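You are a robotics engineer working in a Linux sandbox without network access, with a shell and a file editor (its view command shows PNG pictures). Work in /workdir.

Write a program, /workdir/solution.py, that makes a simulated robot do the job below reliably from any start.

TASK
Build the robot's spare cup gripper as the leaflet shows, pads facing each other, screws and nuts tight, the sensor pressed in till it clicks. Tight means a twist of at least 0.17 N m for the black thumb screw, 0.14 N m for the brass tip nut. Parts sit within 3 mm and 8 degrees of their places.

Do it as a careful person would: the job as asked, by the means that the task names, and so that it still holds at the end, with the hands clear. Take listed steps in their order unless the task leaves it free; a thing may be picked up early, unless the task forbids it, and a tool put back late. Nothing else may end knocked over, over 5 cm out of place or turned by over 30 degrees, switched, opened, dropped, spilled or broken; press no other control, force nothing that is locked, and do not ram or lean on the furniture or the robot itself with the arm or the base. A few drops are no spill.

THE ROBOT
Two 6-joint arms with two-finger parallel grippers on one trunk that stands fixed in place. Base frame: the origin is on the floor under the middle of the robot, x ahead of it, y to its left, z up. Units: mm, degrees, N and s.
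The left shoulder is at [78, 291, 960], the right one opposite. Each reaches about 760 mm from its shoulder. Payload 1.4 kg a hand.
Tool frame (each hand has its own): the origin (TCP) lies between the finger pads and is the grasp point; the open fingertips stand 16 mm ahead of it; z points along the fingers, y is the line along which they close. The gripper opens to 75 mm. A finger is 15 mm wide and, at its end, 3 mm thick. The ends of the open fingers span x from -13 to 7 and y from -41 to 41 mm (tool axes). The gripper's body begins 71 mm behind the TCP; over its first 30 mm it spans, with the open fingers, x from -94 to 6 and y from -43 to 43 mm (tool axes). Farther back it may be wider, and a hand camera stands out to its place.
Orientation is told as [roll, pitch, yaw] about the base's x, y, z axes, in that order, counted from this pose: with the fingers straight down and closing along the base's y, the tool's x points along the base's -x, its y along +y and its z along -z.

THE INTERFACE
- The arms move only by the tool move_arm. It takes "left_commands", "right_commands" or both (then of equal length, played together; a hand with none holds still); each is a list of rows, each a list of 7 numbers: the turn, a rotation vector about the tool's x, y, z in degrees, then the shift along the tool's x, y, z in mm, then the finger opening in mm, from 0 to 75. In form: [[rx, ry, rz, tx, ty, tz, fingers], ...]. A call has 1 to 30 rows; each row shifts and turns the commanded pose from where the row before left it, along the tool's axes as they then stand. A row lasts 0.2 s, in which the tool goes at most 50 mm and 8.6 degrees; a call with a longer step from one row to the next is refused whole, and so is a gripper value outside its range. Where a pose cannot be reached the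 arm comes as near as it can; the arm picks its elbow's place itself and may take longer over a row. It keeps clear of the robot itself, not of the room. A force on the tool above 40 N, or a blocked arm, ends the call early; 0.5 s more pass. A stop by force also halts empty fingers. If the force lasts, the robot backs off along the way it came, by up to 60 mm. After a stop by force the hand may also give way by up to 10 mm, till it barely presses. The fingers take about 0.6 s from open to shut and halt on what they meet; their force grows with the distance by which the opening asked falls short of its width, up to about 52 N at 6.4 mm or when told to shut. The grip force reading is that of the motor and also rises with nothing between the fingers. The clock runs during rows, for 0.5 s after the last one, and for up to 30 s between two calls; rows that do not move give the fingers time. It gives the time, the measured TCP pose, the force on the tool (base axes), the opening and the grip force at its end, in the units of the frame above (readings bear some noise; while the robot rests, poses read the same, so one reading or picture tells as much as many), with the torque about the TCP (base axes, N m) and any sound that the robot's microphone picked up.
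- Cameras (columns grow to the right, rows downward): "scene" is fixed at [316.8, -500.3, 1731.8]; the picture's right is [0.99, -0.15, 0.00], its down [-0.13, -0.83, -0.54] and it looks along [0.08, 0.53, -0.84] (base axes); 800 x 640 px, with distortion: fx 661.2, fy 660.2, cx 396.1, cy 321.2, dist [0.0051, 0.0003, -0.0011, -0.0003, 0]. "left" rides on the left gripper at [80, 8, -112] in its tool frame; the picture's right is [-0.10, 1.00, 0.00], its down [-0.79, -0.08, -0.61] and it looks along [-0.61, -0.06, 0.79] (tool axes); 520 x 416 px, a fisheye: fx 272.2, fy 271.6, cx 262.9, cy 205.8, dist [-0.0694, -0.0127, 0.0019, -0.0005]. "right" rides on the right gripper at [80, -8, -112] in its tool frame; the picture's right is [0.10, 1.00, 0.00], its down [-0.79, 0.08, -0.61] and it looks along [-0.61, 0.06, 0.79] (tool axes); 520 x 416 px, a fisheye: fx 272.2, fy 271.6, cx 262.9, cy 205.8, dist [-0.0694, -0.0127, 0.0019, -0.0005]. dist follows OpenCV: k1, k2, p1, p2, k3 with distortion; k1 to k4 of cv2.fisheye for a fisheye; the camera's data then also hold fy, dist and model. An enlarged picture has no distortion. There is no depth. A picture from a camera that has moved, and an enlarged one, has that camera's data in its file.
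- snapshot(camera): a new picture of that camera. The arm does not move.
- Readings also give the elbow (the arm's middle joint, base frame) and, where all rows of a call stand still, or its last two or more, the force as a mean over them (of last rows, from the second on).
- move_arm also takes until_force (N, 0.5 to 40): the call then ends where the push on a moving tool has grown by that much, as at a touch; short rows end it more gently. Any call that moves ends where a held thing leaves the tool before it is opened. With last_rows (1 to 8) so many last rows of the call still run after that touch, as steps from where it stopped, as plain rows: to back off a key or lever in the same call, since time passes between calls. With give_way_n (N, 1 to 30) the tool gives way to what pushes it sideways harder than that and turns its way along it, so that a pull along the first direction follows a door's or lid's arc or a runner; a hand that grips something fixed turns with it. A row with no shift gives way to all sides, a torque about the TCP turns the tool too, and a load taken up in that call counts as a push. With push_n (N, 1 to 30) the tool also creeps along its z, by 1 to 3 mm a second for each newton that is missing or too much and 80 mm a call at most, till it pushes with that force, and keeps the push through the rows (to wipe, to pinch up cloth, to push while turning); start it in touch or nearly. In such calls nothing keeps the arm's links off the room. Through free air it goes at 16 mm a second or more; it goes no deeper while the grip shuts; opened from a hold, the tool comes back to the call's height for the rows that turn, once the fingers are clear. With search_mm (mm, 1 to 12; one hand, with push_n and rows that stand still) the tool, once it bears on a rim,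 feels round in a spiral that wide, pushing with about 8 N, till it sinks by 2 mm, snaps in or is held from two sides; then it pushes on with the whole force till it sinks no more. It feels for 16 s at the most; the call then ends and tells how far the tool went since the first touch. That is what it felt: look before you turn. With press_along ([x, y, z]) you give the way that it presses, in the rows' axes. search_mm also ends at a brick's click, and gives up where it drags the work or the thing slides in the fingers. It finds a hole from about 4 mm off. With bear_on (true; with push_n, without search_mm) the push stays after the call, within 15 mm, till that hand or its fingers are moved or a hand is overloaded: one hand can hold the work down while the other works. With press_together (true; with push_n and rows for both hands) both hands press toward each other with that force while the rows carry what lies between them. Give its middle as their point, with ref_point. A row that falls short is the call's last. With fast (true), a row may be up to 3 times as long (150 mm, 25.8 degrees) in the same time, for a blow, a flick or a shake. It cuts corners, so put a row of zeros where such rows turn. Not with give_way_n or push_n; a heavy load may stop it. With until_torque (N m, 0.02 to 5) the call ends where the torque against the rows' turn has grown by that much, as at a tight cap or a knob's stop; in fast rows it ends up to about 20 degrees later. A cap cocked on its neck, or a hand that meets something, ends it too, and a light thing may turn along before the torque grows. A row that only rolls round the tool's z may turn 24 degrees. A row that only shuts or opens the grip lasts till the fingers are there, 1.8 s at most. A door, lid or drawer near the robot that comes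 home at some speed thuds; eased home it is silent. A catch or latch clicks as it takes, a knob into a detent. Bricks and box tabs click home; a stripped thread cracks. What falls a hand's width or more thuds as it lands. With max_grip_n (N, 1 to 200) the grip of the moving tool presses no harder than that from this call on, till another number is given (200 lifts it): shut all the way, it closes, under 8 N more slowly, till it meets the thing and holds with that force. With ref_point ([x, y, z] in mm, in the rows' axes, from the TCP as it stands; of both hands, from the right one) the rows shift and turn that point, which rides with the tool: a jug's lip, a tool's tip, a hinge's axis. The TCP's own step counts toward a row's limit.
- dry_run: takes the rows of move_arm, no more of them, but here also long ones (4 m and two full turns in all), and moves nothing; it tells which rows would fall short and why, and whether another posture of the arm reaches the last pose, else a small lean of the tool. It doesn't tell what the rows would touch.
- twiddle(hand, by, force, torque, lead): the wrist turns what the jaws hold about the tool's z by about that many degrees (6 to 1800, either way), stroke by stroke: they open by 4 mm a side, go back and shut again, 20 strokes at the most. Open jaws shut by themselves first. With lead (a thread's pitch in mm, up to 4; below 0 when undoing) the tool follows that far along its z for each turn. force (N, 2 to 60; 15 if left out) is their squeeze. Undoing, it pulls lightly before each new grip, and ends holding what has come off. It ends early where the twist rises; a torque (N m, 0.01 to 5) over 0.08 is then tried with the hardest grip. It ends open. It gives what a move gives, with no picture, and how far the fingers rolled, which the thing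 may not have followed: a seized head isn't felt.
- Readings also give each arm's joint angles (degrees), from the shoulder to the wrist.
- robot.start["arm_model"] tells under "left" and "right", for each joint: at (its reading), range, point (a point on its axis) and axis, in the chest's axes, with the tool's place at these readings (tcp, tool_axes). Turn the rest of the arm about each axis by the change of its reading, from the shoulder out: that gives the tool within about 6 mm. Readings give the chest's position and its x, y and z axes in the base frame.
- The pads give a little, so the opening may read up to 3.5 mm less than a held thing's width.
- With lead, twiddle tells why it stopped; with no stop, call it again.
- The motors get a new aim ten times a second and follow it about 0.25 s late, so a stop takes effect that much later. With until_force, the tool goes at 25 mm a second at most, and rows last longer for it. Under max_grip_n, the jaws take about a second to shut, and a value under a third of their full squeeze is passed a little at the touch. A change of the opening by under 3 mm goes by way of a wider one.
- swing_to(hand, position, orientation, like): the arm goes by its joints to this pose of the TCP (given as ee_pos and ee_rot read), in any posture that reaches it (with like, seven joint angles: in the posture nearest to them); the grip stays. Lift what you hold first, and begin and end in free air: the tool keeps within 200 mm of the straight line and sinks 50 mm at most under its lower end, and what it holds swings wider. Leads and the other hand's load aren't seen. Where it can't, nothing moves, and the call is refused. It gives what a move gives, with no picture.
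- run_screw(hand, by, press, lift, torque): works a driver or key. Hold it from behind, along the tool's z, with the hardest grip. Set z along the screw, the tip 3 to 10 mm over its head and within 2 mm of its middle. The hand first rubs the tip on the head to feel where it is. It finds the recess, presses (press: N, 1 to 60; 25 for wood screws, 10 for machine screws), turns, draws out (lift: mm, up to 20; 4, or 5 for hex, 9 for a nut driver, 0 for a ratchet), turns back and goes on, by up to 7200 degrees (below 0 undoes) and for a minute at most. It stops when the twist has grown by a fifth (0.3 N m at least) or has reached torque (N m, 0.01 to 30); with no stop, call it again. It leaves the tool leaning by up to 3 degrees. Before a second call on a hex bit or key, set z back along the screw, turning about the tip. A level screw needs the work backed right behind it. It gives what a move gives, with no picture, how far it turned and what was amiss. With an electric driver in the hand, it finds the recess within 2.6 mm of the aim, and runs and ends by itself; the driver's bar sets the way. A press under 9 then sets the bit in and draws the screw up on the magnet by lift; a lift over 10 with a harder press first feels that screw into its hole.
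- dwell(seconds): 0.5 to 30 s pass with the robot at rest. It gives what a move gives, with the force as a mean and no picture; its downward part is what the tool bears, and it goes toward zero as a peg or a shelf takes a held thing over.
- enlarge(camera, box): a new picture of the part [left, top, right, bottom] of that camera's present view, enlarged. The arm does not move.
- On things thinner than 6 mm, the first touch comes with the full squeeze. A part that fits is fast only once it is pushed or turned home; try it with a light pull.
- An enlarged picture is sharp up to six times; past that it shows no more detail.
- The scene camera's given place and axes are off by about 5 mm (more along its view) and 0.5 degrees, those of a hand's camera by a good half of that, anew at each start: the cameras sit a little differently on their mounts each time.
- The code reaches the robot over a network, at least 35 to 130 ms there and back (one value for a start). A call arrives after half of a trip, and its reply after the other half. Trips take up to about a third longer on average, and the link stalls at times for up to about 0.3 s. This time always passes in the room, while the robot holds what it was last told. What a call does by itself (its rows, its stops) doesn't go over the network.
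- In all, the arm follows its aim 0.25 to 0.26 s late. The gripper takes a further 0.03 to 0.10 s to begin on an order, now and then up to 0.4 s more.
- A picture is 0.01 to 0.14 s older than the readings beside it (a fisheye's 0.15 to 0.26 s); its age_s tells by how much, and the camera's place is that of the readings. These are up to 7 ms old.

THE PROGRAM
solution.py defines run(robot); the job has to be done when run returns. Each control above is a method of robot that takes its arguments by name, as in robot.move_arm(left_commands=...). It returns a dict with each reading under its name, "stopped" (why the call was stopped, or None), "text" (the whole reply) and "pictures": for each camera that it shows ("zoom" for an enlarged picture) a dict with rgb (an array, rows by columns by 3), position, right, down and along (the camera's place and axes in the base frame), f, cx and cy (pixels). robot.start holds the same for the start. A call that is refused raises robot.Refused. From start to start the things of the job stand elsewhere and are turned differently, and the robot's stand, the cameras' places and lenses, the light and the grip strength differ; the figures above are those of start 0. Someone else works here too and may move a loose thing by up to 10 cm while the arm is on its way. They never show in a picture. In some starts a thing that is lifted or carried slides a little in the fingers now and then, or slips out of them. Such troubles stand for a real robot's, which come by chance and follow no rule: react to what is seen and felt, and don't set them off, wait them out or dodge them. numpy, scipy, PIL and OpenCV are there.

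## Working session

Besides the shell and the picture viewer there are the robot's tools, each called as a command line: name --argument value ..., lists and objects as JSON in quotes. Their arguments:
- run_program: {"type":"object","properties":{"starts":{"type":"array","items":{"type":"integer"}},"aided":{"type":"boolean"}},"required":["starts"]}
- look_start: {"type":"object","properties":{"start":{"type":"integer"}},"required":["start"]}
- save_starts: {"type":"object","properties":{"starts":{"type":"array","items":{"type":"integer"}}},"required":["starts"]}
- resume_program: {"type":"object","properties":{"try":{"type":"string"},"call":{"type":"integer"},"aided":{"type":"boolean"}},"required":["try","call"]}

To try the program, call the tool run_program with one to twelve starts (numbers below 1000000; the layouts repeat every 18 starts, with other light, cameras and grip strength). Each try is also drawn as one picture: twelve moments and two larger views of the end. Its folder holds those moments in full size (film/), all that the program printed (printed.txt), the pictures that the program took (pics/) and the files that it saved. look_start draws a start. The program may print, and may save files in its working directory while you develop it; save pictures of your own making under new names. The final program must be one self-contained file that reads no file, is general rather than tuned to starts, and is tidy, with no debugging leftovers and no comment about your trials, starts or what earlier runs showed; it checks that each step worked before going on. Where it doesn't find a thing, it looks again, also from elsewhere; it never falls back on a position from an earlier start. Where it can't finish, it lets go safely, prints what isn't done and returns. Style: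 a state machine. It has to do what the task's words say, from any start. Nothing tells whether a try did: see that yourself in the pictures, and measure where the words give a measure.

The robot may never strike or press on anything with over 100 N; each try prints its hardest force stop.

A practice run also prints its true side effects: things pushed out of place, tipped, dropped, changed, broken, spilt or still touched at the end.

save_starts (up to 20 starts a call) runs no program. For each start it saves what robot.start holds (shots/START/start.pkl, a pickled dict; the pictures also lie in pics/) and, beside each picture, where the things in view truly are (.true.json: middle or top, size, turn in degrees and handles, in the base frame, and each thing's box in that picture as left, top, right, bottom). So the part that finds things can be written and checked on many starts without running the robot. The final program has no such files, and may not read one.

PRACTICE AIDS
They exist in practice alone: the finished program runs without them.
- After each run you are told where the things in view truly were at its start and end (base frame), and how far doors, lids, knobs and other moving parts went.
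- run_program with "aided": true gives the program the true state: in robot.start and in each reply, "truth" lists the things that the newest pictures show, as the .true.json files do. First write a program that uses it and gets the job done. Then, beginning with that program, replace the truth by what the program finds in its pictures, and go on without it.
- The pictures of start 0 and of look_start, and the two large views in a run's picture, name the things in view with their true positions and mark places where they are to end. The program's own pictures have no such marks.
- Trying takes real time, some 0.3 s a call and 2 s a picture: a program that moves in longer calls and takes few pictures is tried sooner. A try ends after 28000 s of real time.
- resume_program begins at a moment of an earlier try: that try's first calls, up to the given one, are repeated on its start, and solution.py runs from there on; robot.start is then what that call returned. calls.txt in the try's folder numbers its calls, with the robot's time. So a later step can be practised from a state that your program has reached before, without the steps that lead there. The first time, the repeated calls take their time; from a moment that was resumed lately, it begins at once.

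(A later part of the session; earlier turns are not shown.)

```bash
cd /workdir; wc -l src/*.py; cat src/m8_finder.py
```

```text
   122 src/m1_geom.py
   136 src/m2_kin.py
   191 src/m3_shapes.py
   334 src/m4_parts.py
   241 src/m5_vision.py
   328 src/m6_arm.py
   374 src/m7_cell.py
   225 src/m8_finder.py
   283 src/m9_plan.py
   444 src/ma_skills.py
   256 src/mb_job.py
  2934 total
from m7_cell import *


# ----------------------------------------------------------------------------
# Finding loose things: patches of odd colour on the bench, matched first by silhouette, then by edges
# ----------------------------------------------------------------------------

DEBUG=0
def paint(mask, shape, pixels):
    """Fill in the silhouette of a shape, given the pixels of its corners."""
    pixels, first = np.clip(pixels * 8, -1e5, 1e5).round().astype(np.int32), 0
    for points, _ in shape.blocks:
        cv2.fillConvexPoly(mask, cv2.convexHull(pixels[first:first + len(points)]), 1, shift=3)
        first += len(points)
    return mask


def widened(mask, reach):
    size = 2 * int(np.ceil(reach)) + 1
    return cv2.dilate(mask.astype(np.uint8), cv2.getStructuringElement(cv2.MORPH_ELLIPSE, (size, size))) > 0


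class Scan:
    """Where a view shows something on the bench that no known thing accounts for."""

    def __init__(self, cell, view, spot):
        self.cell, self.view = cell, view
        self.scale = min(1.0, view.mm_per_pixel(spot) / 0.7)
        self.mm = view.mm_per_pixel(spot) / self.scale
        small = cv2.resize(view.tone, None, fx=self.scale, fy=self.scale, interpolation=cv2.INTER_AREA)
        red, green, blue = np.log(cv2.GaussianBlur(small, (0, 0), 0.6) + 4).transpose(2, 0, 1)
        colours = np.dstack([red - green, green - blue, green])
        self.size = green.shape
        self.pixels = self.enlarged(np.indices(self.size)[::-1].transpose(1, 2, 0))
        ground = apply(inv(cell.housing), view.at_height(self.pixels, TABLE))[..., :2]
        self.open = ((ground > BENCH.min(0)) & (ground < BENCH.max(0))).all(-1)
        board = np.zeros(self.size, bool)
        for shape, frame, _ in cell.blockers() + [(s, view.camera @ place, g) for s, place, g in view.screens]:
            if shape is BOARD.shape:
                board = self.silhouette(shape, frame)
            else:
                self.cover(shape, frame)
        bare = colours[self.open & ~board] if (self.open & ~board).any() else colours[0]
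        colours -= np.median(bare[bare[:, 2] < np.percentile(bare[:, 2], 25) + 0.4], axis=0)
        wood = np.median(colours[board], axis=0)[:2] if board.any() else np.ones(2)
        woody = np.clip(colours[..., :2] @ wood / (wood @ wood), 0, 1.3) * widened(board, 5 / self.mm)
        self.odd = np.clip((norm(colours[..., :2] - woody[..., None] * wood) - 0.11) / 0.05, -1, 1)
        self.hue, self.tone = np.degrees(np.arctan2(colours[..., 1], colours[..., 0])), colours[..., 2]
        if "board" not in cell.fixtures:
            self.odd = np.maximum(self.odd, np.clip((self.tone - 0.45) / 0.1, -1, 1))
        for face in filter(np.any, [self.bare_face(*ledge) for ledge in cell.ledges()]):
            strays = np.abs(colours[face] - np.median(colours[face], axis=0))
            unlike = norm(strays / np.maximum(5 * np.median(strays, axis=0), (0.16, 0.16, 0.42)))
            self.odd[face], self.open[face] = np.clip((unlike - 1) / 0.3, -1, 1), True
        self.shaded = np.zeros(self.size, bool)
        if board.any() and (cell.lost or cell.elusive):
            self.shaded = widened(board, 2 / self.mm) & ~self.bare_face(cell.fixtures["board"][1] @ flat(z=16), (125, 60))

    def bare_face(self, frame, half):
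        """The mask of what shows of a ledge, less its holes and bolts."""
        bodies = [(shape, place) for shape, place in self.cell.standing() if shape in (HOUSING, COVER.shape, BOARD.shape)]
        spots = self.view.at_height(self.pixels, frame[2, 3] + 0.5)
        face = (np.abs(apply(inv(frame), spots)[..., :2]) < half).all(-1)
        face[face] = np.any([shape.distance(apply(inv(place), spots[face] - UP * 2)) < 0 for shape, place in bodies], 0)
        face[face] = self.view.shows(spots[face], self.cell.blockers())
        marred = (~face).astype(np.uint8)
        for hole in [apply(place, path) for shape, place in bodies for path in shape.paths if np.ptp(path, axis=0).max() < 40]:
            if abs(hole[0, 2] - frame[2, 3]) < 2:
                cv2.fillConvexPoly(marred, self.project(hole).clip(-1e4, 1e4).round().astype(np.int32), 1)
        return ~widened(marred, 2 / self.mm)

    def enlarged(self, pixels):
        return (pixels + 0.5) / self.scale - 0.5

    def project(self, points):
        return (self.view.project(points) + 0.5) * self.scale - 0.5

    def silhouette(self, shape, frame):
        return paint(np.zeros(self.size, np.uint8), shape, self.project(apply(frame, shape.corners()))) > 0

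    def cover(self, shape, frame):
        self.open &= ~widened(self.silhouette(shape, frame), (4 if shape.ball()[1] > 100 else 2) / self.mm)

    def patches(self):
        """Masks of the unexplained patches, the largest first."""
        odd = cv2.morphologyEx((self.open & (self.odd > 0.5)).astype(np.uint8), cv2.MORPH_OPEN, np.ones((2, 2)))
        count, labels = cv2.connectedComponents(widened(odd, 2 / self.mm).astype(np.uint8))
        areas = np.bincount(labels[odd > 0], minlength=count) * self.mm ** 2
        return [(labels == k) & (odd > 0) for k in np.argsort(-areas) if areas[k] > 45]

    def extent(self, patch):
        """Points round whatever makes a patch."""
        pixels = self.enlarged(cv2.convexHull(cv2.findNonZero(patch.astype(np.uint8))).reshape(-1, 2))
        return self.view.at_height(pixels, TABLE + 10)

    def evidence(self, kind, where=...):
        """From 1 where a pixel has the colour of this kind to -1 where it shows bare table."""
        hue, stray, darkest, lightest = kind.colour
        odd, tone = self.odd[where], self.tone[where]
        likely = (np.abs(wrap(self.hue[where] - hue)) < stray) & (tone > darkest) & (tone < lightest)
        dark = np.clip(-tone / 0.4 - 0.7, 0, 1.5 if kind.colour is BLACK else 1)
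        plain = odd * (1 - dark) * (0.4 if kind.colour is STEEL else 1)
        return (np.where(odd > 0, odd * likely, plain) * self.open[where]).astype(np.float32)

    def suggests(self, kind, patch):
        """Whether enough of a patch has the colour of a kind."""
        area = (self.evidence(kind, patch) > 0).sum()
        return area > 0.2 * patch.sum() and area * self.mm ** 2 > 0.05 * kind.shape.ball()[1] ** 2

    def guesses(self, kind, patch, rests):
        """For each of these ways for a kind to lie: how much of a patch it accounts for, and its likeliest poses."""
        evidence = self.evidence(kind)
        rows, columns = np.nonzero(patch & (evidence > 0))
        centre, radius = kind.shape.ball()
        middle = np.array([columns.mean(), rows.mean()])
        coarse = max(1.0, radius / self.mm / 32)
        half = int(1.25 * radius / self.mm / coarse)
        reach = int(min(0.7 * radius / self.mm + 0.2 * max(np.ptp(rows), np.ptp(columns)), 80 / self.mm) / coarse)
        window = cv2.warpAffine(cv2.GaussianBlur(evidence, (0, 0), 0.4 * coarse),
                                np.c_[np.eye(2) / coarse, half + reach - middle / coarse], (2 * (half + reach) + 1,) * 2)
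        for rest in rests:
            height, matches = apply(rest, centre)[2], []
            footing = self.footing(middle, height, kind)
            for yaw in kind.yaws(rest, 15 / max(1, radius // 28, kind.turns // 2)):
                pixels = (self.project(apply(flat(*footing, yaw) @ rest, kind.shape.corners())) - middle) / coarse + half
                template = paint(np.zeros((2 * half + 1,) * 2, np.float32), kind.shape, pixels)
                _, match, _, shift = cv2.minMaxLoc(cv2.matchTemplate(window, template, cv2.TM_CCORR))
                if match > 0.2 * template.sum():
                    matches.append((match * coarse ** 2, yaw, middle + np.subtract(shift, reach) * coarse))
            matches.sort(key=lambda entry: -entry[0])
            if matches:
                yield matches[0][0], kind, [flat(*self.footing(pixel, height, kind), yaw) @ rest
                                            for match, yaw, pixel in matches[:12] if match > 0.85 * matches[0][0]]

    def footing(self, pixel, height, kind):
        """Where a thing stands whose middle shows at this pixel, so high over its foot."""
        return self.cell.footing(kind, lambda z: self.view.at_height(self.enlarged(pixel), z + height) - UP * height)

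    def identify(self, patch, kinds, askew):
        """The part that makes a patch, or None. askew: the kinds that may lean on something."""
        kinds = [kind for kind in kinds if self.suggests(kind, patch)]
        part = self.likeliest([guess for kind in kinds for guess in self.guesses(kind, patch, [rest for rest, _ in kind.rests])], 0.4)
        for kind in kinds:
            if kind in askew and (not part or part.score < 0.55) and self.shaded[patch].mean() < 0.85:
                guesses = sorted(self.guesses(kind, patch, kind.leanings), key=lambda guess: -guess[0])
                leaning = self.likeliest(guesses[:14], 10.0)
                if leaning and leaning.score > (part.score if part else 0.4) + 0.08 and self.possible(leaning):
                    return leaning
        return part

    def possible(self, part):
        """Whether a part would lie on the bench, inside nothing else, and mostly on patches of its colour."""
        silhouette = self.silhouette(part.kind.shape, part.frame) & self.open
        coloured = (self.evidence(part.kind, silhouette) > 0) & ~self.shaded[silhouette]
        spot = apply(inv(self.cell.housing), part.centre())[:2]
        return (coloured.sum() > 0.5 * silhouette.sum() and (spot == spot.clip(BENCH.min(0), BENCH.max(0))).all()
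                and self.cell.room([(part.kind.shape, part.frame)], 1) > -5)

    def likeliest(self, guesses, sway):
        """The part that the edges speak for most among these guesses, or None."""
        best, merit = None, 0.0
        for match, kind, frames in guesses:
            if all(match > (0.85 if other is kind else 0.55) * rival for rival, other, _ in guesses):
                found = self.cell.fit_resting(kind, frames, self.view, max(5.0, kind.shape.ball()[1] / 13), sway=sway)
                tossed = kind.round and kind in self.cell.fallen()
                found.score -= 0.07 * (20 < tilt_of(found.frame) <= (170 if tossed else 180))
                part, worth = Part(kind, found.frame, found.score, sway=sway), found.evidence() * match
                if DEBUG: print(kind.name,round(match),round(tilt_of(found.frame)),round(yaw_of(found.frame)),round(found.score,2),found.count,round(worth))
                if found.score > 0.4 and found.count > 19 and worth > merit and self.cell.believes(part):
                    best, merit = part, worth
        return best

    def parts(self, kinds, extent, askew):
        """Add to the cell the parts that show within these points, and return them."""
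        wanted = np.zeros(self.size, np.uint8)
        cv2.fillConvexPoly(wanted, cv2.convexHull(self.project(extent).round().astype(np.int32)), 1)
        found = []
        for _ in range(12):
            patch = next((patch & self.open for patch in self.patches() if wanted[patch].mean() > 0.3), None)
            if patch is None:
                break
            if part := self.identify(patch, kinds, askew):
                found.append(part)
                self.cell.add(part)
                self.cover(part.kind.shape, part.frame)
            if self.open[patch].mean() > 0.9:
                self.open &= ~widened(patch, 1)
        return found


def survey(cell, look, area, kinds):
    """Look at an area, then closely at each odd patch in it, and add what is recognised to the cell."""
    wide = Scan(cell, look(area), area.mean(0))
    for patch in wide.patches():
        if (patch & wide.open).sum() * wide.mm ** 2 < 45 or not any(wide.suggests(kind, patch) for kind in kinds):
            continue
        extent = wide.extent(patch)
        close = Scan(cell, look(extent, 35), extent.mean(0))
        for part in close.parts(kinds, extent, cell.elusive):
            wide.cover(part.kind.shape, part.frame)


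def find_standing_dowel(cell, places, reach):
    """An upright dowel mirrors what is round it and shows only by its edges. places: each a pose and its hole in the board."""
    for frame, hole in places:
        if cell.lacking(DOWEL) > 0:
            found = cell.fit_resting(DOWEL, [frame], cell.scene_view(apply(frame, DOWEL.shape.corners()), reach), reach)
            part = Part(DOWEL, found.frame if hole is None else frame, found.score, hole)
            if found.score > 0.42 and cell.believes(part) and cell.room([(DOWEL.shape, shifted(part.frame, UP * 12))], 1) >= 1:
                cell.add(part)


def survey_bench(cell):
    """Look over the whole bench with the scene camera, for the parts that are unaccounted for."""
    if large := [BOARD] * ("board" not in cell.fixtures) + [COVER] * cell.lacking(COVER):
        survey(cell, cell.scene_view, cell.area(-560, 560), large)
    if "board" in cell.fixtures:
        find_standing_dowel(cell, [(cell.fixtures["board"][1] @ hole, hole) for hole in DOWEL_HOLES], 2.0)
    kinds = cell.wanted()
    for x in (-380, 0, 380) * bool(kinds):
        survey(cell, cell.scene_view, cell.area(x - 200, x + 200), kinds)
    for part in [part for part in cell.lost if part.kind is DOWEL][-1:]:
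        spots = part.centre() + grid((0, -60, 60), (0, -60, 60), (0,))
        find_standing_dowel(cell, [(pose(cell.footing(DOWEL, lambda z: np.r_[spot[:2], z])), None) for spot in spots], 35.0)
    cell.prune()
```

```bash
cd /workdir; cat src/m9_plan.py
```

```text
from m8_finder import *


# ----------------------------------------------------------------------------
# Planning: which arm holds a part how, and where it sets it down on the way if one hold will not do
# ----------------------------------------------------------------------------

class Hold:
    """A way to hold a kind of part: the tool's pose in the part's frame."""

    def __init__(self, kind, tool, width, cost, rough):
        self.kind, self.tool, self.width, self.cost, self.rough = kind, tool, width, cost, rough

    def fits(self):
        return all(clearance(shape, self.tool, self.kind.shape, np.eye(4), 3) > 0.5
                   for shape in (jaws_shape(self.width + (8 if self.rough else 3)), wrist_shape()))


def pitched(point, heading, pitch, depth):
    """The tool's pose for closing on a point; slanting fingers take it nearer to their leading corner."""
    return flat(*point, heading) @ spin(y=pitch) @ pose(axes=FINGERS_DOWN) @ flat(2.5 * np.sin(np.radians(2 * pitch)), 0, depth - 16)


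@functools.lru_cache(None)
def holds_of(kind):
    """Each grip at every pitch."""
    holds, pitches = [], [-55, -45, -35, -25, *range(-170, 181, 10)]
    for grip in kind.grips + kind.rough_grips:
        (point, heading, width, depths), rough = grip, grip in kind.rough_grips
        for side, pitch, depth in itertools.product((0,) if kind.round else (0, 180), pitches, depths):
            cost = 0.25 * (depths[0] - depth) + 0.03 * norm(np.subtract(point, kind.grips[0][0]))
            holds.append(Hold(kind, pitched(point, heading + side, pitch, depth), width, cost + 2.5 * rough, rough))
    return holds


def makeshift_holds(cell, part):
    """Holds with level jaws from all round, however the part lies; those that meet its faces squarely cost least."""
    kind, holds, across = part.kind, [], span(38, 1)
    between_pads = grid((-4, 0, 4), across, (4, 8, 12, 15))
    for point in {point for point, *_ in kind.grips + kind.rough_grips} | {tuple(kind.weight_centre)}:
        angles = grid(np.arange(0, 360, 10), span(60, 12), (7, 2))
        tools = np.array([pitched(apply(part.frame, point), *choice) for choice in angles])
        within_reach = np.minimum(*(cell.strain(arm, tools, 60) for arm in cell.arms)) < np.inf
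        for tool, depth in zip(inv(part.frame) @ tools[within_reach], angles[within_reach, 2]):
            solid = (kind.shape.distance(apply(tool, between_pads)) < 0).reshape(3, len(across), -1).any(2)
            if solid.any(1).all():
                sides = np.array([across[row][[0, -1]] for row in solid])
                width, skew = int(np.ptp(sides)) + 1, np.ptp(sides, axis=0).max()
                cost = 0.04 * width + skew + 0.06 * norm(point - kind.weight_centre) + 0.2 * (7 - depth)
                if width < 62 and skew < 6:
                    holds.append(Hold(kind, tool @ flat(y=(sides.min() + sides.max()) / 2), width, 2.5 + cost, True))
    return holds


class Access:
    """How a hand comes in and leaves: so much wider than the part, and so far along the slant of its fingers."""

    def __init__(self, spare, slant=0.0):
        self.spare, self.slant = spare, slant

    def way(self, tool):
        return UP - self.slant * tool[:3, 2] * (1, 1, 0)


ROOMY, NARROW, SLANTING, SNUG = Access(12), Access(7), Access(7, 1.2), Access(6)


class Move:
    """One arm takes a part from one pose to another, which is a seat or a place on the table."""

    def __init__(self, part, arm, hold, access, start, end, seat, cost):
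        self.part, self.arm, self.hold, self.access = part, arm, hold, access
        self.start, self.end, self.seat, self.cost = start, end, seat, cost


class Planner:
    """A graph of places and of holds by an arm; an edge is a tool pose, checked for room only when it is wanted."""

    RELAY = 2.5

    def __init__(self, cell, parts, seats, access=ROOMY, makeshift=False):
        self.cell, self.parts, self.seats, self.access, self.makeshift = cell, parts, seats, access, makeshift
        self.kind, self.edges = parts[0].kind, []
        self.holds = holds_of(self.kind) + (makeshift_holds(cell, parts[0]) if makeshift else [])
        self.places = [self.levelled(part.frame) for part in self.parts]
        self.places += [shifted(seat.home(cell.housing), UP * seat.rest) for seat in seats]
        self.ends = len(self.places)
        self.connect(range(len(self.parts)), 0.5, 60)
        self.connect(range(len(self.parts), self.ends), 1.0, seats[0].top + 25)

    def levelled(self, frame):
        """A round part's pose, turned about its axis so that the jaws close level if it lies."""
        lying = self.kind.round and abs(frame[2, 2]) < 0.9
        return frame @ flat(yaw=np.degrees(np.arctan2(frame[2, 1], frame[2, 0]))) if lying else frame

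    def connect(self, numbers, care, rise, extra=0.0):
        """Add the edges of some places."""
        hold_tools, hold_costs, rough = (np.array([getattr(hold, key) for hold in self.holds]) for key in ("tool", "cost", "rough"))
        local = self.kind.alike[:, None] @ hold_tools[None]
        for number in numbers:
            place = self.places[number]
            heights = place[2] @ local
            usable = (heights[..., 2] < -0.25) & (np.abs(heights[..., 1]) < 0.35)
            if number >= len(self.parts):
                usable &= ~rough | (number >= self.ends and (abs(place[2, 2]) > 0.99 or self.makeshift))
                usable[np.arange(len(usable)) % (3 if self.kind.round else 1) > 0] = False
            alike, hold = np.nonzero(usable)
            lowest = [(heights[alike, hold] @ raised(shape.corners(), 1).T).min(1) for shape in (jaws_shape(20), wrist_shape())]
            floor = min(TABLE, apply(place, self.kind.shape.corners())[:, 2].min())
            clear = (lowest[0] > floor + 0.5) & (lowest[1] > floor + 6)
            alike, hold = alike[clear], hold[clear]
            tools = place @ local[alike, hold]
            for index, arm in enumerate(self.cell.arms):
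                cost = care * self.cell.strain(arm, tools, rise) + hold_costs[hold] / 2 + extra + 0.01
                self.edges.append(np.c_[np.full(len(hold), number), 2 * hold + index, alike, cost, 0 * hold][cost < 50])

    def rests(self):
        """The ways to set the part down, each with its angle of tipping. A screw may be let topple over."""
        on_its_head = self.kind is SCREW and any(tilt_of(part.frame) > 170 for part in self.parts)
        return self.kind.rests + [(self.kind.grounded(spin(y=100)), 16)] * on_its_head

    def add_relays(self, nearest=-150):
        """Add free spots on the table, with every way for the part to lie there."""
        cell, kind = self.cell, self.kind
        radius = min(norm(apply(kind.rests[0][0], kind.shape.corners())[:, :2]).max(), 60)
        pillar = Shape("pillar")
        pillar.block(circle(radius, count=12), 0, 40)
        spots = apply(cell.housing, grid(span(420, 30), np.arange(nearest, 160 - radius, 30), (-HOUSING_HEIGHT,)))
        spots = np.vstack([spots] + [np.r_[part.centre()[:2], TABLE] for part in self.parts if nearest < 0])
        rooms = np.array([min(clearance(pillar, pose(spot), *thing, 30) for thing in cell.standing(*self.near(spot)))
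                          for spot in spots])
        left, right = (norm((spots - arm.chain.base)[:, :2]) for arm in cell.arms)
        wishes = [np.abs(far - wish) + share * norm(spots - cell.housing[:3, 3]) for far in (left, right)
                  for wish, share in ((270, 0.2), (400, 0.2), (520, 0.2), (430, -0.1))] + [np.maximum(left, right)]
        spots = list(spots[np.unique([np.argmin(wish - 5 * rooms + 1e4 * (rooms < 10)) for wish in wishes])])
        if kind is COVER and "board" in cell.fixtures:
            spots += list(apply(cell.fixtures["board"][1], grid((-70, 0, 70), (0,), (16,))))
        for spot, (rest, tipping) in itertools.product(spots, self.rests()):
            if tipping > 15:
                first, lying = len(self.places), abs(rest[2, 2]) < 0.9
                self.places += [flat(*spot, yaw) @ rest for yaw in kind.yaws(rest, 20)]
                self.connect(range(first, len(self.places)), 0.5, 60, self.RELAY / 2 + lying * (1 + kind.round) + 10 / tipping)

    def near(self, spot):
        return [part for part in self.parts if norm((part.centre() - spot)[:2]) < 1]

    def crowding(self, number, node, frame):
        """What it costs that the hand has little room at a place, or a poor view of it."""
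        hold, arm = self.holds[node // 2], self.cell.arms[node % 2]
        if not hold.fits:
            return np.inf
        tool, room = frame @ hold.tool, 8.0
        seated = len(self.parts) <= number < self.ends
        left_out = self.near(apply(frame, self.kind.shape.ball()[0])) + self.parts * (len(self.parts) == 1)
        if number >= self.ends and self.cell.room([(self.kind.shape, shifted(frame, UP * 9))], 8, *left_out) < 7:
            return np.inf
        access = self.access if number < len(self.parts) else SNUG if seated else ROOMY
        wide = hold.width + access.spare
        for rise, opening in ((0, wide), (0, hold.width), (12, wide), (30, wide), (55, wide)):
            raised_tool = shifted(tool, access.way(tool) * rise)
            room = min(self.cell.room([(jaws_shape(opening), raised_tool)], room, *left_out, floor=False),
                       self.cell.room([(wrist_shape(), raised_tool)], room + 5, *left_out) - 5)
            if room < 0.8:
                return np.inf
        return 3 / room - 3 / 8 + self.blindness(arm, tool, frame, left_out, seated)

    def blindness(self, arm, tool, frame, left_out, seated):
        rise = UP * self.seats[0].entries[-1] * seated
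        tool, corners = shifted(tool, rise), self.kind.shape.corners()
        points, eye = apply(frame, corners[::len(corners) // 24 + 1]) + rise, apply(tool, arm.mount[:3, 3])
        cost = 3 * np.any([hidden(points, eye, *thing, -2) for thing in self.cell.standing(*left_out)], 0).mean() ** 2
        if seated:
            solids = arm.solids(tool, 20)[:2] + [(arm.links(arm.chain.inverse(tool)[0][0]), np.eye(4))]
            cost += 0.5 * np.any([hidden(points, self.cell.eye[:3, 3], *solid) for solid in solids], 0).mean()
            cost += (max(np.degrees(np.arcsin(unit(eye - tool[:3, 3])[2])) - 62, 0) / 18) ** 2
        return cost

    def easiest_pick(self):
        """What it costs at the least to pick up one of the parts."""
        edges, least = np.vstack(self.edges), np.inf
        edges = edges[edges[:, 0] < len(self.parts)]
        for (number, node, alike), cost in zip(edges[np.argsort(edges[:, 3]), :3].astype(int), np.sort(edges[:, 3])):
            if cost < least:
                least = min(least, cost + self.crowding(number, node, self.places[number] @ self.kind.alike[alike]))
        return least

    def best(self, direct=True):
        """The first move on the cheapest way from a part to a seat, or None."""
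        edges = np.vstack(self.edges)
        self.edges = [edges]
        count, (place, node, alike) = len(self.places), edges[:, :3].astype(int).T
        source = place < len(self.parts)
        for _ in range(1500):
            reach, carried = np.full(count, np.inf), np.full(2 * len(self.holds), np.inf)
            reach[len(self.parts):self.ends] = 0
            for _ in range(0 if count == self.ends else 3):
                np.minimum.at(carried, node, np.where(source, np.inf, reach[place] + edges[:, 3]))
                np.minimum.at(reach, place, carried[node] + edges[:, 3])
            fetched, ending = carried + np.inf, ~source if direct else place >= self.ends
            np.minimum.at(fetched, node, np.where(ending, reach[place] + edges[:, 3], np.inf))
            totals = np.where(source, fetched[node] + edges[:, 3], np.inf)
            if totals.min(initial=np.inf) == np.inf:
                break
            way = [totals.argmin()]
            for _ in range(count):
                way.append(np.argmin(np.where(ending & (node == node[way[-1]]), reach[place] + edges[:, 3], np.inf)))
                at, ending = place[way[-1]], ~source
                if at < self.ends:
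                    break
                way.append(np.argmin(np.where(place == at, carried[node] + edges[:, 3], np.inf)))
            frames = [self.places[place[k]] @ self.kind.alike[alike[k]] for k in way]
            if edges[way, 4].all():
                seat = self.seats[at - len(self.parts)] if len(way) == 2 else None
                hold, index = divmod(node[way[0]], 2)
                part, arm = self.parts[place[way[0]]], self.cell.arms[index]
                return Move(part, arm, self.holds[hold], self.access, *frames[:2], seat, totals.min())
            for k, frame in zip(way, frames):
                if not edges[k, 4]:
                    edges[k, 3:] += self.crowding(place[k], node[k], frame), 1
        return None


def plan(cell, seats):
    """The next move toward one of these seats, or None. A part that lies on the work comes first."""
    loose = cell.loose(seats[0].kind)
    first = [part for part in loose if part.centre()[2] > TABLE + 60][:1] or loose
    options = [(first, access, False) for access in (ROOMY, NARROW, SLANTING)]
    options += [([part], access, True) for access in (ROOMY, SLANTING) for part in first]
    for parts, access, makeshift in options:
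        planner = Planner(cell, parts, seats, access, makeshift)
        move = planner.best()
        if (move is None or move.cost > Planner.RELAY + 1.5) and planner.easiest_pick() < np.inf:
            planner.add_relays()
            move = planner.best() or move
        if move:
            return move
    return None


def foresee(cell, steps):
    """Note on each part how hard it will be to pick up when its turn comes, with the assembly grown so far."""
    real = cell.parts
    for seats in steps:
        ghosts = [Part(seat.kind, seat.home(cell.housing), 1.0) for seat in seats]
        parts, cell.parts = cell.loose(seats[0].kind), cell.parts + ghosts[1:]
        for part in parts:
            part.outlook = Planner(cell, [part], seats).easiest_pick()
        cell.parts = [part for part in cell.parts if part not in parts] + ghosts[:1]
    cell.parts = real


def plan_ahead(cell, later_steps):
    """A move that fetches a part from where the growing assembly would put it out of reach, or None."""
    for seats in later_steps:
        for part in cell.loose(seats[0].kind):
            if part.outlook > 5 and (planner := Planner(cell, [part], seats)).easiest_pick() < part.outlook - 3:
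                planner.add_relays(nearest=30)
                if move := planner.best(direct=False):
                    return move
    return None


def plan_strokes(cell, seat):
    """The arm, the tool's pose and the clockwise stroke from it that turn a screw or nut soonest."""
    frame, angles, best = seat.frame(cell.housing), np.arange(0, -720, -10.0), (np.inf, None)
    for hold in holds_of(seat.kind):
        if hold.tool[2, 2] > -0.3 or not hold.fits:
            continue
        tools = orbit(frame @ hold.tool, frame[:3, 3], angles)
        roomy = [cell.room([(jaws_shape(hold.width + 9), tool), (wrist_shape(), tool)], 4, seat.part) >= 3.5 for tool in tools[:36]]
        for arm in cell.arms:
            joints, spare = arm.chain.inverse(tools)
            smooth = np.abs(np.diff(joints, axis=0, prepend=joints[:1])).max(1) < 30
            for elbow in (60, 45, 30):
                usable = np.tile(roomy, 2) & smooth & (spare > 9) & (joints[:, 2] > elbow) & (cell.strain(arm, tools, 30) < np.inf)
                for first, last in np.flatnonzero(np.diff(np.r_[0, usable, 0])).reshape(-1, 2):
                    stroke = angles[first] - angles[last - 1]
                    cost = (110 / (stroke + 1e-3) + (60 - elbow) / 50 + 1 + hold.tool[2, 2] + hold.cost / 3
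                            + 0.2 * (arm is not cell.working) + 0.3 * arm.wariness(tools[first:last]).mean())
                    if stroke > 20 and cost < best[0]:
                        best = cost, (arm, hold, tools[first], stroke)
    return best[1]
```

```bash
cd /workdir; cat src/ma_skills.py
```

```text
from m9_plan import *
def log(*a): pass


# ----------------------------------------------------------------------------
# Carrying out one move
# ----------------------------------------------------------------------------

class Handling:
    def __init__(self, cell, move):
        self.cell, self.move = cell, move
        self.arm, self.part, self.kind, self.hold, self.seat = move.arm, move.part, move.part.kind, move.hold, move.seat
        self.group = [(self.kind.shape, np.eye(4))]
        self.misses = self.retakes = 0
        self.fallen = False

    # Picking up

    def grip_pose(self, rise=0.0):
        """The tool's pose for the planned hold, on the part as it was last seen."""
        seen = self.kind.nearest(self.part.frame, self.move.start)
        axes = flat(yaw=yaw_of(seen @ inv(self.move.start))) @ self.move.start @ self.hold.tool
        return pose((seen @ self.hold.tool)[:3, 3] + self.move.access.way(axes) * rise, axes[:3, :3])

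    def headroom(self, tool):
        """How far the tool has to rise till its fingertips are over the part."""
        return self.part.corners()[:, 2].max() - apply(tool, jaws_shape(self.hold.width).corners())[:, 2].min()

    def recognise(self):
        """Look anew at whatever lies where the part is thought to be. Returns what is amiss, or None."""
        cell, part = self.cell, self.part
        view = self.arm.view(part.corners(), 30 if part.hole is None else 60)
        if part.hole is None:
            cell.parts.remove(part)
            around = part.centre() + grid((-45, 45), (-45, 45), (0,))
            kinds = [kind for kind in KINDS if kind is self.kind or kind is not DOWEL and (cell.loose(kind) or cell.lacking(kind))]
            seen = Scan(cell, view, part.centre()).parts(kinds, np.vstack([around, part.corners()]), cell.fallen())
            for other in sorted(seen, key=lambda other: norm(other.centre() - part.centre()))[:1]:
                if norm(other.centre() - part.centre()) > 15:
                    break
                if other.kind is not self.kind or gap(self.kind.nearest(other.frame, part.frame), part.frame)[1] > 10:
                    return "the %s lies otherwise than was thought" % other.kind.name
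                cell.parts.remove(other)
                part.frame, part.sway = other.frame, other.sway
            cell.parts.append(part)
        if not self.refit(view, 8 if part.hole is None else 12):
            cell.doubt(part)
            return "the %s is not where it was seen" % self.kind.name
        return None

    def refit(self, view, reach):
        """Measure the part's place more finely, and from its size the hand's height over it. False: it is plainly not there."""
        cell, part, group = self.cell, self.part, list(self.group)
        blockers = cell.blockers(part)
        if part.hole is not None:
            group.append((BOARD.shape, inv(part.hole)))
            blockers = [blocker for blocker in blockers if blocker[0] is not BOARD.shape]
        slack = slack_about(part.frame, pose(part.centre()), (reach, reach, 0.5, part.sway, part.sway, 3))
        found = search([view], group, [part.frame], reach, slack, blockers)
        if found.score < 0.33:
            return found.count < 15
        level, part.frame = part.centre()[2], found.frame
        doubt = min(reach, 7.5) / 3 / max(unit(view.camera[:3, 3] - part.centre())[2], 0.4)
        slack = slack_about(part.frame, pose(part.centre()), (3, 3, 3, part.sway, part.sway, 3))
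        part.frame = search_in_depth([view], group, part.frame, doubt, slack, blockers).frame
        lift = UP * (level - part.centre()[2])
        log('LIFT', round(lift[2], 1))
        part.frame, self.arm.trim = shifted(part.frame, lift), shifted(self.arm.trim, lift)
        return True

    def holding(self):
        less, more = (self.hold.width, 6) if self.hold.rough else (5, 2)
        return max(1.2, self.hold.width - less) < self.arm.opening < self.hold.width + more

    def close(self, astray):
        """Shut the jaws on the part, which lies so far from where the hold wants it. Returns whether they have it."""
        arm = self.arm
        arm.set_jaws(0, max_grip_n=200)
        if not self.holding():
            arm.set_jaws(self.hold.width + self.move.access.spare)
            self.back_off(self.headroom(arm.tool()) + 16, 6.0)
            return False
        arm.held, arm.grasp = self.part, step(step_of(astray) * (1, 0, 1, 0, 1, 0)) @ inv(self.hold.tool)
        return True

    def pick(self):
        arm, part = self.arm, self.part
        lift = self.headroom(self.grip_pose()) + 16
        arm.travel(self.grip_pose(lift), self.hold.width + self.move.access.spare)
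        if amiss := self.recognise():
            raise Setback(amiss)
        arm.settle(self.grip_pose(lift - 10), 1.5)
        arm.settle(self.grip_pose(4), 1.0)
        self.refit(arm.view(part.corners(), 25 if self.kind is DOWEL else 8), 4)
        arm.settle(self.grip_pose())
        if (thickness := np.ptp(part.corners()[:, 2])) < 8 and self.kind is DOWEL:
            arm.steer(self.grip_pose(self.headroom(self.grip_pose()) - thickness - 1), 2.0, free=False)
        if not self.close(inv(arm.tool()) @ self.kind.nearest(part.frame, self.move.start) @ self.hold.tool):
            raise Setback("the jaws did not close on the %s" % self.kind.name)
        part.outlook = 0.0
        self.back_off(30, 4.0)
        self.check_held()

    def back_off(self, height, pace):
        tool = self.arm.tool()
        self.arm.steer(shifted(tool, (UP if self.retakes else self.move.access.way(tool)) * height), pace, free=False)

    def check_held(self):
        if not self.holding():
            raise Setback("the %s slipped out of the jaws" % self.kind.name)

    # Looking at the held part

    def held_frame(self):
        return self.arm.tool() @ self.arm.grasp

    def sight_held(self, views, reach):
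        """Find the part between the jaws, in which it may have slid or swung."""
        arm, tool = self.arm, self.arm.tool()
        pivot = tool @ flat(z=10)
        blockers = self.cell.blockers(self.part)
        slack = slack_about(self.held_frame(), pivot, (reach / 3, 0.4, reach / 3, 0.7, reach / 2, 1.5))
        found = fit(views, self.group, self.held_frame(), slack, blockers, (8, 4))
        if found.score < 0.45 and found.count > 25:
            frames = [pivot @ spin(y=pitch) @ inv(pivot) @ self.held_frame() for pitch in span(30, 6)]
            slack = slack_about(self.held_frame(), pivot, (4, 0.6, 4, 1, 6, 2))
            rival = search(views, self.group, frames, 8, slack, blockers, level=False, keep=3)
            if rival.score > found.score + 0.08 and rival.count > 0.6 * found.count:
                found = rival
        if found.score > 0.33 and self.misses in (3, 7):
            found = search_in_depth(views, self.group, found.frame, 1.5, slack, blockers)
        if found.score > 0.33:
            log('grasp change', step_of(inv(pivot) @ found.frame @ inv(self.held_frame()) @ pivot))
            arm.grasp = inv(tool) @ found.frame
        return found.score > 0.33

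    def sight(self, reach=2.0):
        """Measure anew where the hand, the held part and its seat are."""
        self.check_held()
        views = self.cell.sight_seat(self.arm, self.seat, apply(self.held_frame(), self.kind.shape.corners()), reach)
        return self.sight_held(views, reach)

    # Putting in

    def goal(self):
        return self.kind.nearest(self.seat.frame(self.cell.housing), self.move.end)

    def foot(self):
        """The middle of the end that goes in first, in the part's own frame."""
        return UP * self.kind.height * (self.move.end[2, 2] < 0)

    def sole(self):
        """Points round that middle."""
        corners = self.kind.shape.corners()
        return corners[np.abs(corners[:, 2] - self.foot()[2]) < 1] * (0.75, 0.75, 0) + self.foot()

    def offset(self):
        return apply(self.held_frame(), self.foot()) - apply(self.goal(), self.foot())

    def height(self):
        """How far the part still has to go down, where it is highest."""
        return (apply(self.held_frame(), self.sole()) - apply(self.goal(), self.sole()))[:, 2].max()

    def aside(self):
        """How far beside the seat to aim: farther with each miss, and mostly along the line of sight, which is least sure."""
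        along = unit((self.arm.tool()[:3, :3] @ self.arm.mount[:3, 3])[:2])
        reach, angle = max(self.misses - 1, 0), np.radians(137.5 * (self.misses - 2))
        return min(0.3 * reach, 2.2) * np.cos(angle) * along + min(0.17 * reach, 0.7) * np.sin(angle) * along[::-1] * (1, -1)

    def tool_for(self, height):
        return shifted(self.goal(), (*self.aside(), height)) @ inv(self.arm.grasp)

    def check_grasp(self):
        """The hand follows a part that has swung in the jaws only as far as it has reach and room."""
        tool, swung = self.tool_for(self.seat.rest), norm(self.arm.grasp[:3, 2] - self.hold.tool[2, :3])
        if swung > 0.1 and (swung > 0.45 or self.cell.strain(self.arm, tool[None], self.seat.top + 14)[0] == np.inf
                            or self.cell.room(self.arm.solids(tool)[:2], 1) < 0.5):
            raise Setback("the %s has swung in the jaws" % self.kind.name)

    def bring(self, height, within):
        self.check_grasp()
        self.arm.settle(self.tool_for(height), within, 4, apply(self.arm.grasp, self.sole()), 4.0)

    def sink(self, height, pace=1.2):
        """Push the part down to this height, and return the height that it is then seen at."""
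        self.check_grasp()
        self.arm.steer(self.tool_for(height), pace, free=False, until_force=16)
        self.sight()
        log('DIP', self.misses, round(height, 1), step_of(inv(self.goal()) @ self.held_frame()), self.arm.force)
        return self.height() if norm(self.offset()[:2]) < 4 else np.inf

    def lift(self, height):
        self.arm.rise(max(height - self.offset()[2], 1), 3.0)

    def enter(self, entry):
        """Get past one close fit: hover over it, dip, and look whether the part went in."""
        rest = self.seat.rest
        while self.misses < 12:
            self.bring(entry + 3, 1.5)
            for _ in range(3):
                self.sight()
                log('align', self.offset(), turn_of((self.held_frame() @ inv(self.goal()))[:3, :3]))
                close = norm(self.offset()[:2] - self.aside()) < 1.8
                self.bring(entry + 2, 0.6)
                if close:
                    break
            for depth in (4, 7):
                height = self.sink(max(entry - depth, rest - 2))
                if height < max(entry - 3, rest + 1.3):
                    return
                if height > entry - 1:
                    break
            self.misses += 1
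            self.lift(entry + 3)
        raise Setback("the %s does not go in" % self.kind.name)

    def lower(self):
        """Bring a part that has entered all the way down; ease it back where it cocks. Returns whether it got there."""
        for attempt, leeway in enumerate({COVER: (3.4, 5, 6.8), SENSOR: (3, 3, 3), NUT: (1.6, 1.6, 1.8)}.get(self.kind, (1.6, 2.3, 3))):
            if self.sink(self.seat.rest - 1 - attempt, 3.0) < self.seat.rest + leeway:
                return True
            self.arm.steer(self.tool_for(self.offset()[2] + 1), free=False)
        return False

    def offer(self):
        """Carry the part over its seat and get it started."""
        self.arm.travel(self.tool_for(self.seat.top + 14))
        self.sight(5.0)
        self.cell.clicked = False
        self.bring(self.seat.top + 3, 1.0)
        for entry in self.seat.entries:
            self.enter(entry)

    def push_home(self):
        while not self.lower():
            self.misses += 3
            self.lift(self.seat.entries[-1] + 3)
            self.enter(self.seat.entries[-1])
        if self.kind is SENSOR:
            self.click_in()
        if self.seat.root().kind is RACK and self.kind is not NUT:
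            centre_rack(self.cell, self.arm, self.seat, self.sight)

    def click_in(self):
        """Press harder step by step till the catch is heard."""
        motors = self.arm.motors
        for force in (8, 14, 20, 26):
            if self.cell.clicked:
                break
            self.arm.press(motors, force)
            self.arm.press(motors, 1.5)

    def release(self):
        arm, tool = self.arm, self.arm.tool()
        self.part.frame, arm.held = self.held_frame(), None
        arm.set_jaws(self.hold.width + SNUG.spare)
        arm.settle(shifted(tool, UP * 2), 1.5, 2)
        arm.steer(shifted(tool, UP * (self.headroom(tool) + 12)), 6.0)

    def retake(self):
        """Take hold again of a part that has not gone all the way down."""
        tool = self.kind.nearest(self.part.frame, self.move.end) @ self.hold.tool
        self.arm.travel(shifted(tool, UP * (self.headroom(tool) + 12)), self.hold.width + ROOMY.spare)
        self.cell.sight_seat(self.arm, self.seat, self.part.corners(), 4.0)
        self.arm.settle(shifted(tool, UP * (self.headroom(tool) + 3)), 1.0)
        self.arm.settle(shifted(tool, UP * 0.7))
        self.retakes += 1
        if not self.close(inv(self.arm.tool()) @ tool):
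            return False
        for entry in self.seat.entries:
            if self.offset()[2] > entry - 1.5:
                self.misses = 0
                self.lift(entry + 3)
                self.enter(entry)
        return True

    # Putting down

    def note_fall(self):
        """The part has left the jaws. Returns whether that was over its seat."""
        over_seat = self.seat and norm(self.offset()[:2]) < 15
        self.part.frame, self.arm.held, self.fallen = self.held_frame(), None, True
        self.arm.set_jaws(self.hold.width + SNUG.spare)
        return over_seat

    def draw_out(self):
        """Lift the part clear of its seat. Returns False if it is caught there, or is best taken anew where it is."""
        if not self.seat or norm(self.offset()[:2]) > 25:
            return True
        if self.kind is COVER and self.offset()[2] < 22:
            return False
        self.arm.relax()
        self.arm.steer(shifted(self.arm.tool(), UP * max(self.seat.top + 14 - self.offset()[2], 1)), 3.0, False, until_force=20)
        return self.offset()[2] > self.seat.top + 6

    def set_down(self, end):
        """Lay the part down, to be taken up again in another way. If it has swung far, the table sets it straight."""
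        arm = self.arm
        if not self.hold.rough:
            self.sight_held([arm.view(apply(self.held_frame(), self.kind.shape.corners()))], 4.0)
        planned = end @ self.hold.tool
        for share in (1, 0.6, 0.3, 0):
            tool = blend(planned, end @ inv(arm.grasp), share)
            lowest = [apply(frame, self.kind.shape.corners())[:, 2].min() for frame in (end, tool @ arm.grasp)]
            tool = shifted(tool, UP * (lowest[0] - lowest[1]))
            if self.cell.strain(arm, tool[None], 40)[0] < np.inf and self.cell.room(arm.solids(tool)[1:2], 4) >= 4:
                break
        arm.travel(shifted(tool, UP * 25))
        self.check_held()
        arm.settle(shifted(tool, UP * 12), 0.7 if self.kind is DOWEL else 1.5)
        arm.steer(shifted(tool, UP * -3.5), 1.5, False, until_force=14)
        arm.relax()
        self.release()
        self.part.frame = shifted(end, (self.part.frame - end)[:3, 3] * (1, 1, 0))
        if self.part.hole is not None and end is self.move.start:
            self.part.frame = self.cell.fixtures["board"][1] @ self.part.hole
        else:
            self.part.hole = None
        self.recognise()


def rack_astray(cell, arm, seat, height=30):
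    """How far the post of the rack under a seat has slid along the housing, at this height."""
    rack = seat.root()
    frame = rack.part.frame if rack.part else arm.tool() @ arm.grasp
    return (apply(frame, UP * height) - rack.home(cell.housing)[:3, 3]) @ cell.housing[:3, 0]


def centre_rack(cell, arm, seat, sight):
    """A rack slides easily; push it back to its place by the part that the hand holds."""
    if abs(rack_astray(cell, arm, seat)) < 1.3:
        return
    for _ in range(8):
        astray = rack_astray(cell, arm, seat)
        log('centre', astray)
        if abs(astray) < 0.8:
            break
        arm.shift(cell.housing[:3, 0] * -np.clip(astray, -2.5, 2.5), 1.0)
        sight()
    arm.relax()


class Winding:
    """Turns a screw or nut down, stroke by stroke. At the last the jaws slip on it: their squeeze sets the twist."""

    PITCH = 1.0
    TIGHT = 0.22
    LAST_STROKE = 28

    def __init__(self, cell, seat, arm, hold, tool, stroke):
        self.cell, self.seat, self.arm, self.hold, self.stroke = cell, seat, arm, hold, stroke
        self.first = shifted(tool, -seat.frame(cell.housing)[:3, 3])
        self.foot = seat.part.frame[:3, 3]
        self.wide = hold.width + 9
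        self.angle = self.unseen = 0.0
        self.idle_torques = [0.07]

    def height(self):
        return self.foot[2] - self.seat.home(self.cell.housing)[2, 3]

    def tool(self, rise=0.0):
        return orbit(shifted(self.first, self.foot + UP * rise), self.foot, [-self.angle])[0]

    def sight(self):
        found = self.cell.sight_seated(self.arm, self.seat, self.seat.part)
        frame = self.seat.frame(self.cell.housing)
        log('HEIGHT', round(self.height(), 1), step_of(inv(frame) @ found.frame), round(found.score, 2))
        height = (found.frame - frame)[2, 3] if found.score > 0.3 else self.height()
        self.seat.part.frame = shifted(frame, UP * max(height, 0))
        self.foot, self.unseen = self.seat.part.frame[:3, 3], 0.0

    def hover(self):
        self.arm.travel(self.tool(22), self.wide)
        self.sight()

    def descend(self):
        self.arm.settle(self.tool(9), 1.0)
        self.arm.settle(self.tool(), 1.0)

    def turn_to(self, angle, opening, drift, **options):
        """Carry the jaws round to this angle, clockwise from the start of a stroke. Returns why they stopped early, or None."""
        stopped = self.arm.circle(self.tool(), self.foot, self.angle - angle, drift, opening, **options)
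        self.angle = self.stroke / 2
        self.angle -= yaw_of(self.arm.tool() @ inv(self.tool()))
        return stopped

    def stroke_on(self, length, squeeze, **options):
        """Open, go back, take hold and turn, with a pull toward where the part belongs. Returns why that stopped early, or None."""
        arm, start = self.arm, (self.stroke - length) / 2
        self.turn_to(start, self.wide, np.zeros(3), max_grip_n=200)
        self.angle = start
        if self.unseen > 650:
            arm.play([])
            self.sight()
        arm.settle(self.tool(), 1.8, 3)
        drift = np.clip(self.seat.home(self.cell.housing)[:3, 3] - self.foot, (-1.5, -1.5, -0.7), (1.5, 1.5, -0.4))
        stopped = self.turn_to(start + length, 0, drift, max_grip_n=squeeze, **options)
        turned = self.angle - start
        log('WIND', round(turned), squeeze, round(self.height(), 1), arm.torque, arm.force, arm.opening, bool(stopped))
        if abs(arm.opening + 1 - self.hold.width) > 3:
            raise Setback("the jaws lost the %s" % self.seat.kind.name)
        self.foot = self.foot + np.r_[drift[:2] * turned / length, -min(self.PITCH * turned / 360, self.height())]
        self.unseen += turned
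        return stopped

    def twist(self):
        return self.arm.torque[2] - np.median(self.idle_torques)

    def run_down(self, torque):
        """Long strokes, till the twist rises or the thread should be used up."""
        for _ in range(int((self.height() / self.PITCH + 1) * 360 / self.stroke) + 1):
            if self.stroke_on(self.stroke, 36, until_torque=torque) or self.twist() > self.TIGHT:
                break
            self.idle_torques.append(self.arm.torque[2])

    def pull_tight(self):
        """Short strokes with a squeeze that grows till the twist is enough twice over. Returns False if it turns freely."""
        squeeze, enough = 36, 0
        for _ in range(6):
            self.unseen = np.inf
            self.stroke_on(min(self.LAST_STROKE, self.stroke), squeeze)
            enough = enough + 1 if self.twist() > self.TIGHT else 0
            if self.twist() < 0.08 or enough == 2:
                break
            squeeze += 0 if enough else 4
        return enough == 2

    def wind(self):
        for torque in np.linspace(0.12, 0.2, 6):
            self.run_down(torque)
            if self.pull_tight():
                return True
        return False

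    def centre(self):
        """Bring the rack back by its nut, with too light a hold to turn that."""
        self.descend()
        self.arm.set_jaws(0, max_grip_n=12)
        centre_rack(self.cell, self.arm, self.seat, self.sight)

    def withdraw(self):
        tool = self.arm.tool()
        self.arm.set_jaws(self.wide, max_grip_n=200)
        self.arm.steer(shifted(tool, UP * 22), 6.0)
```

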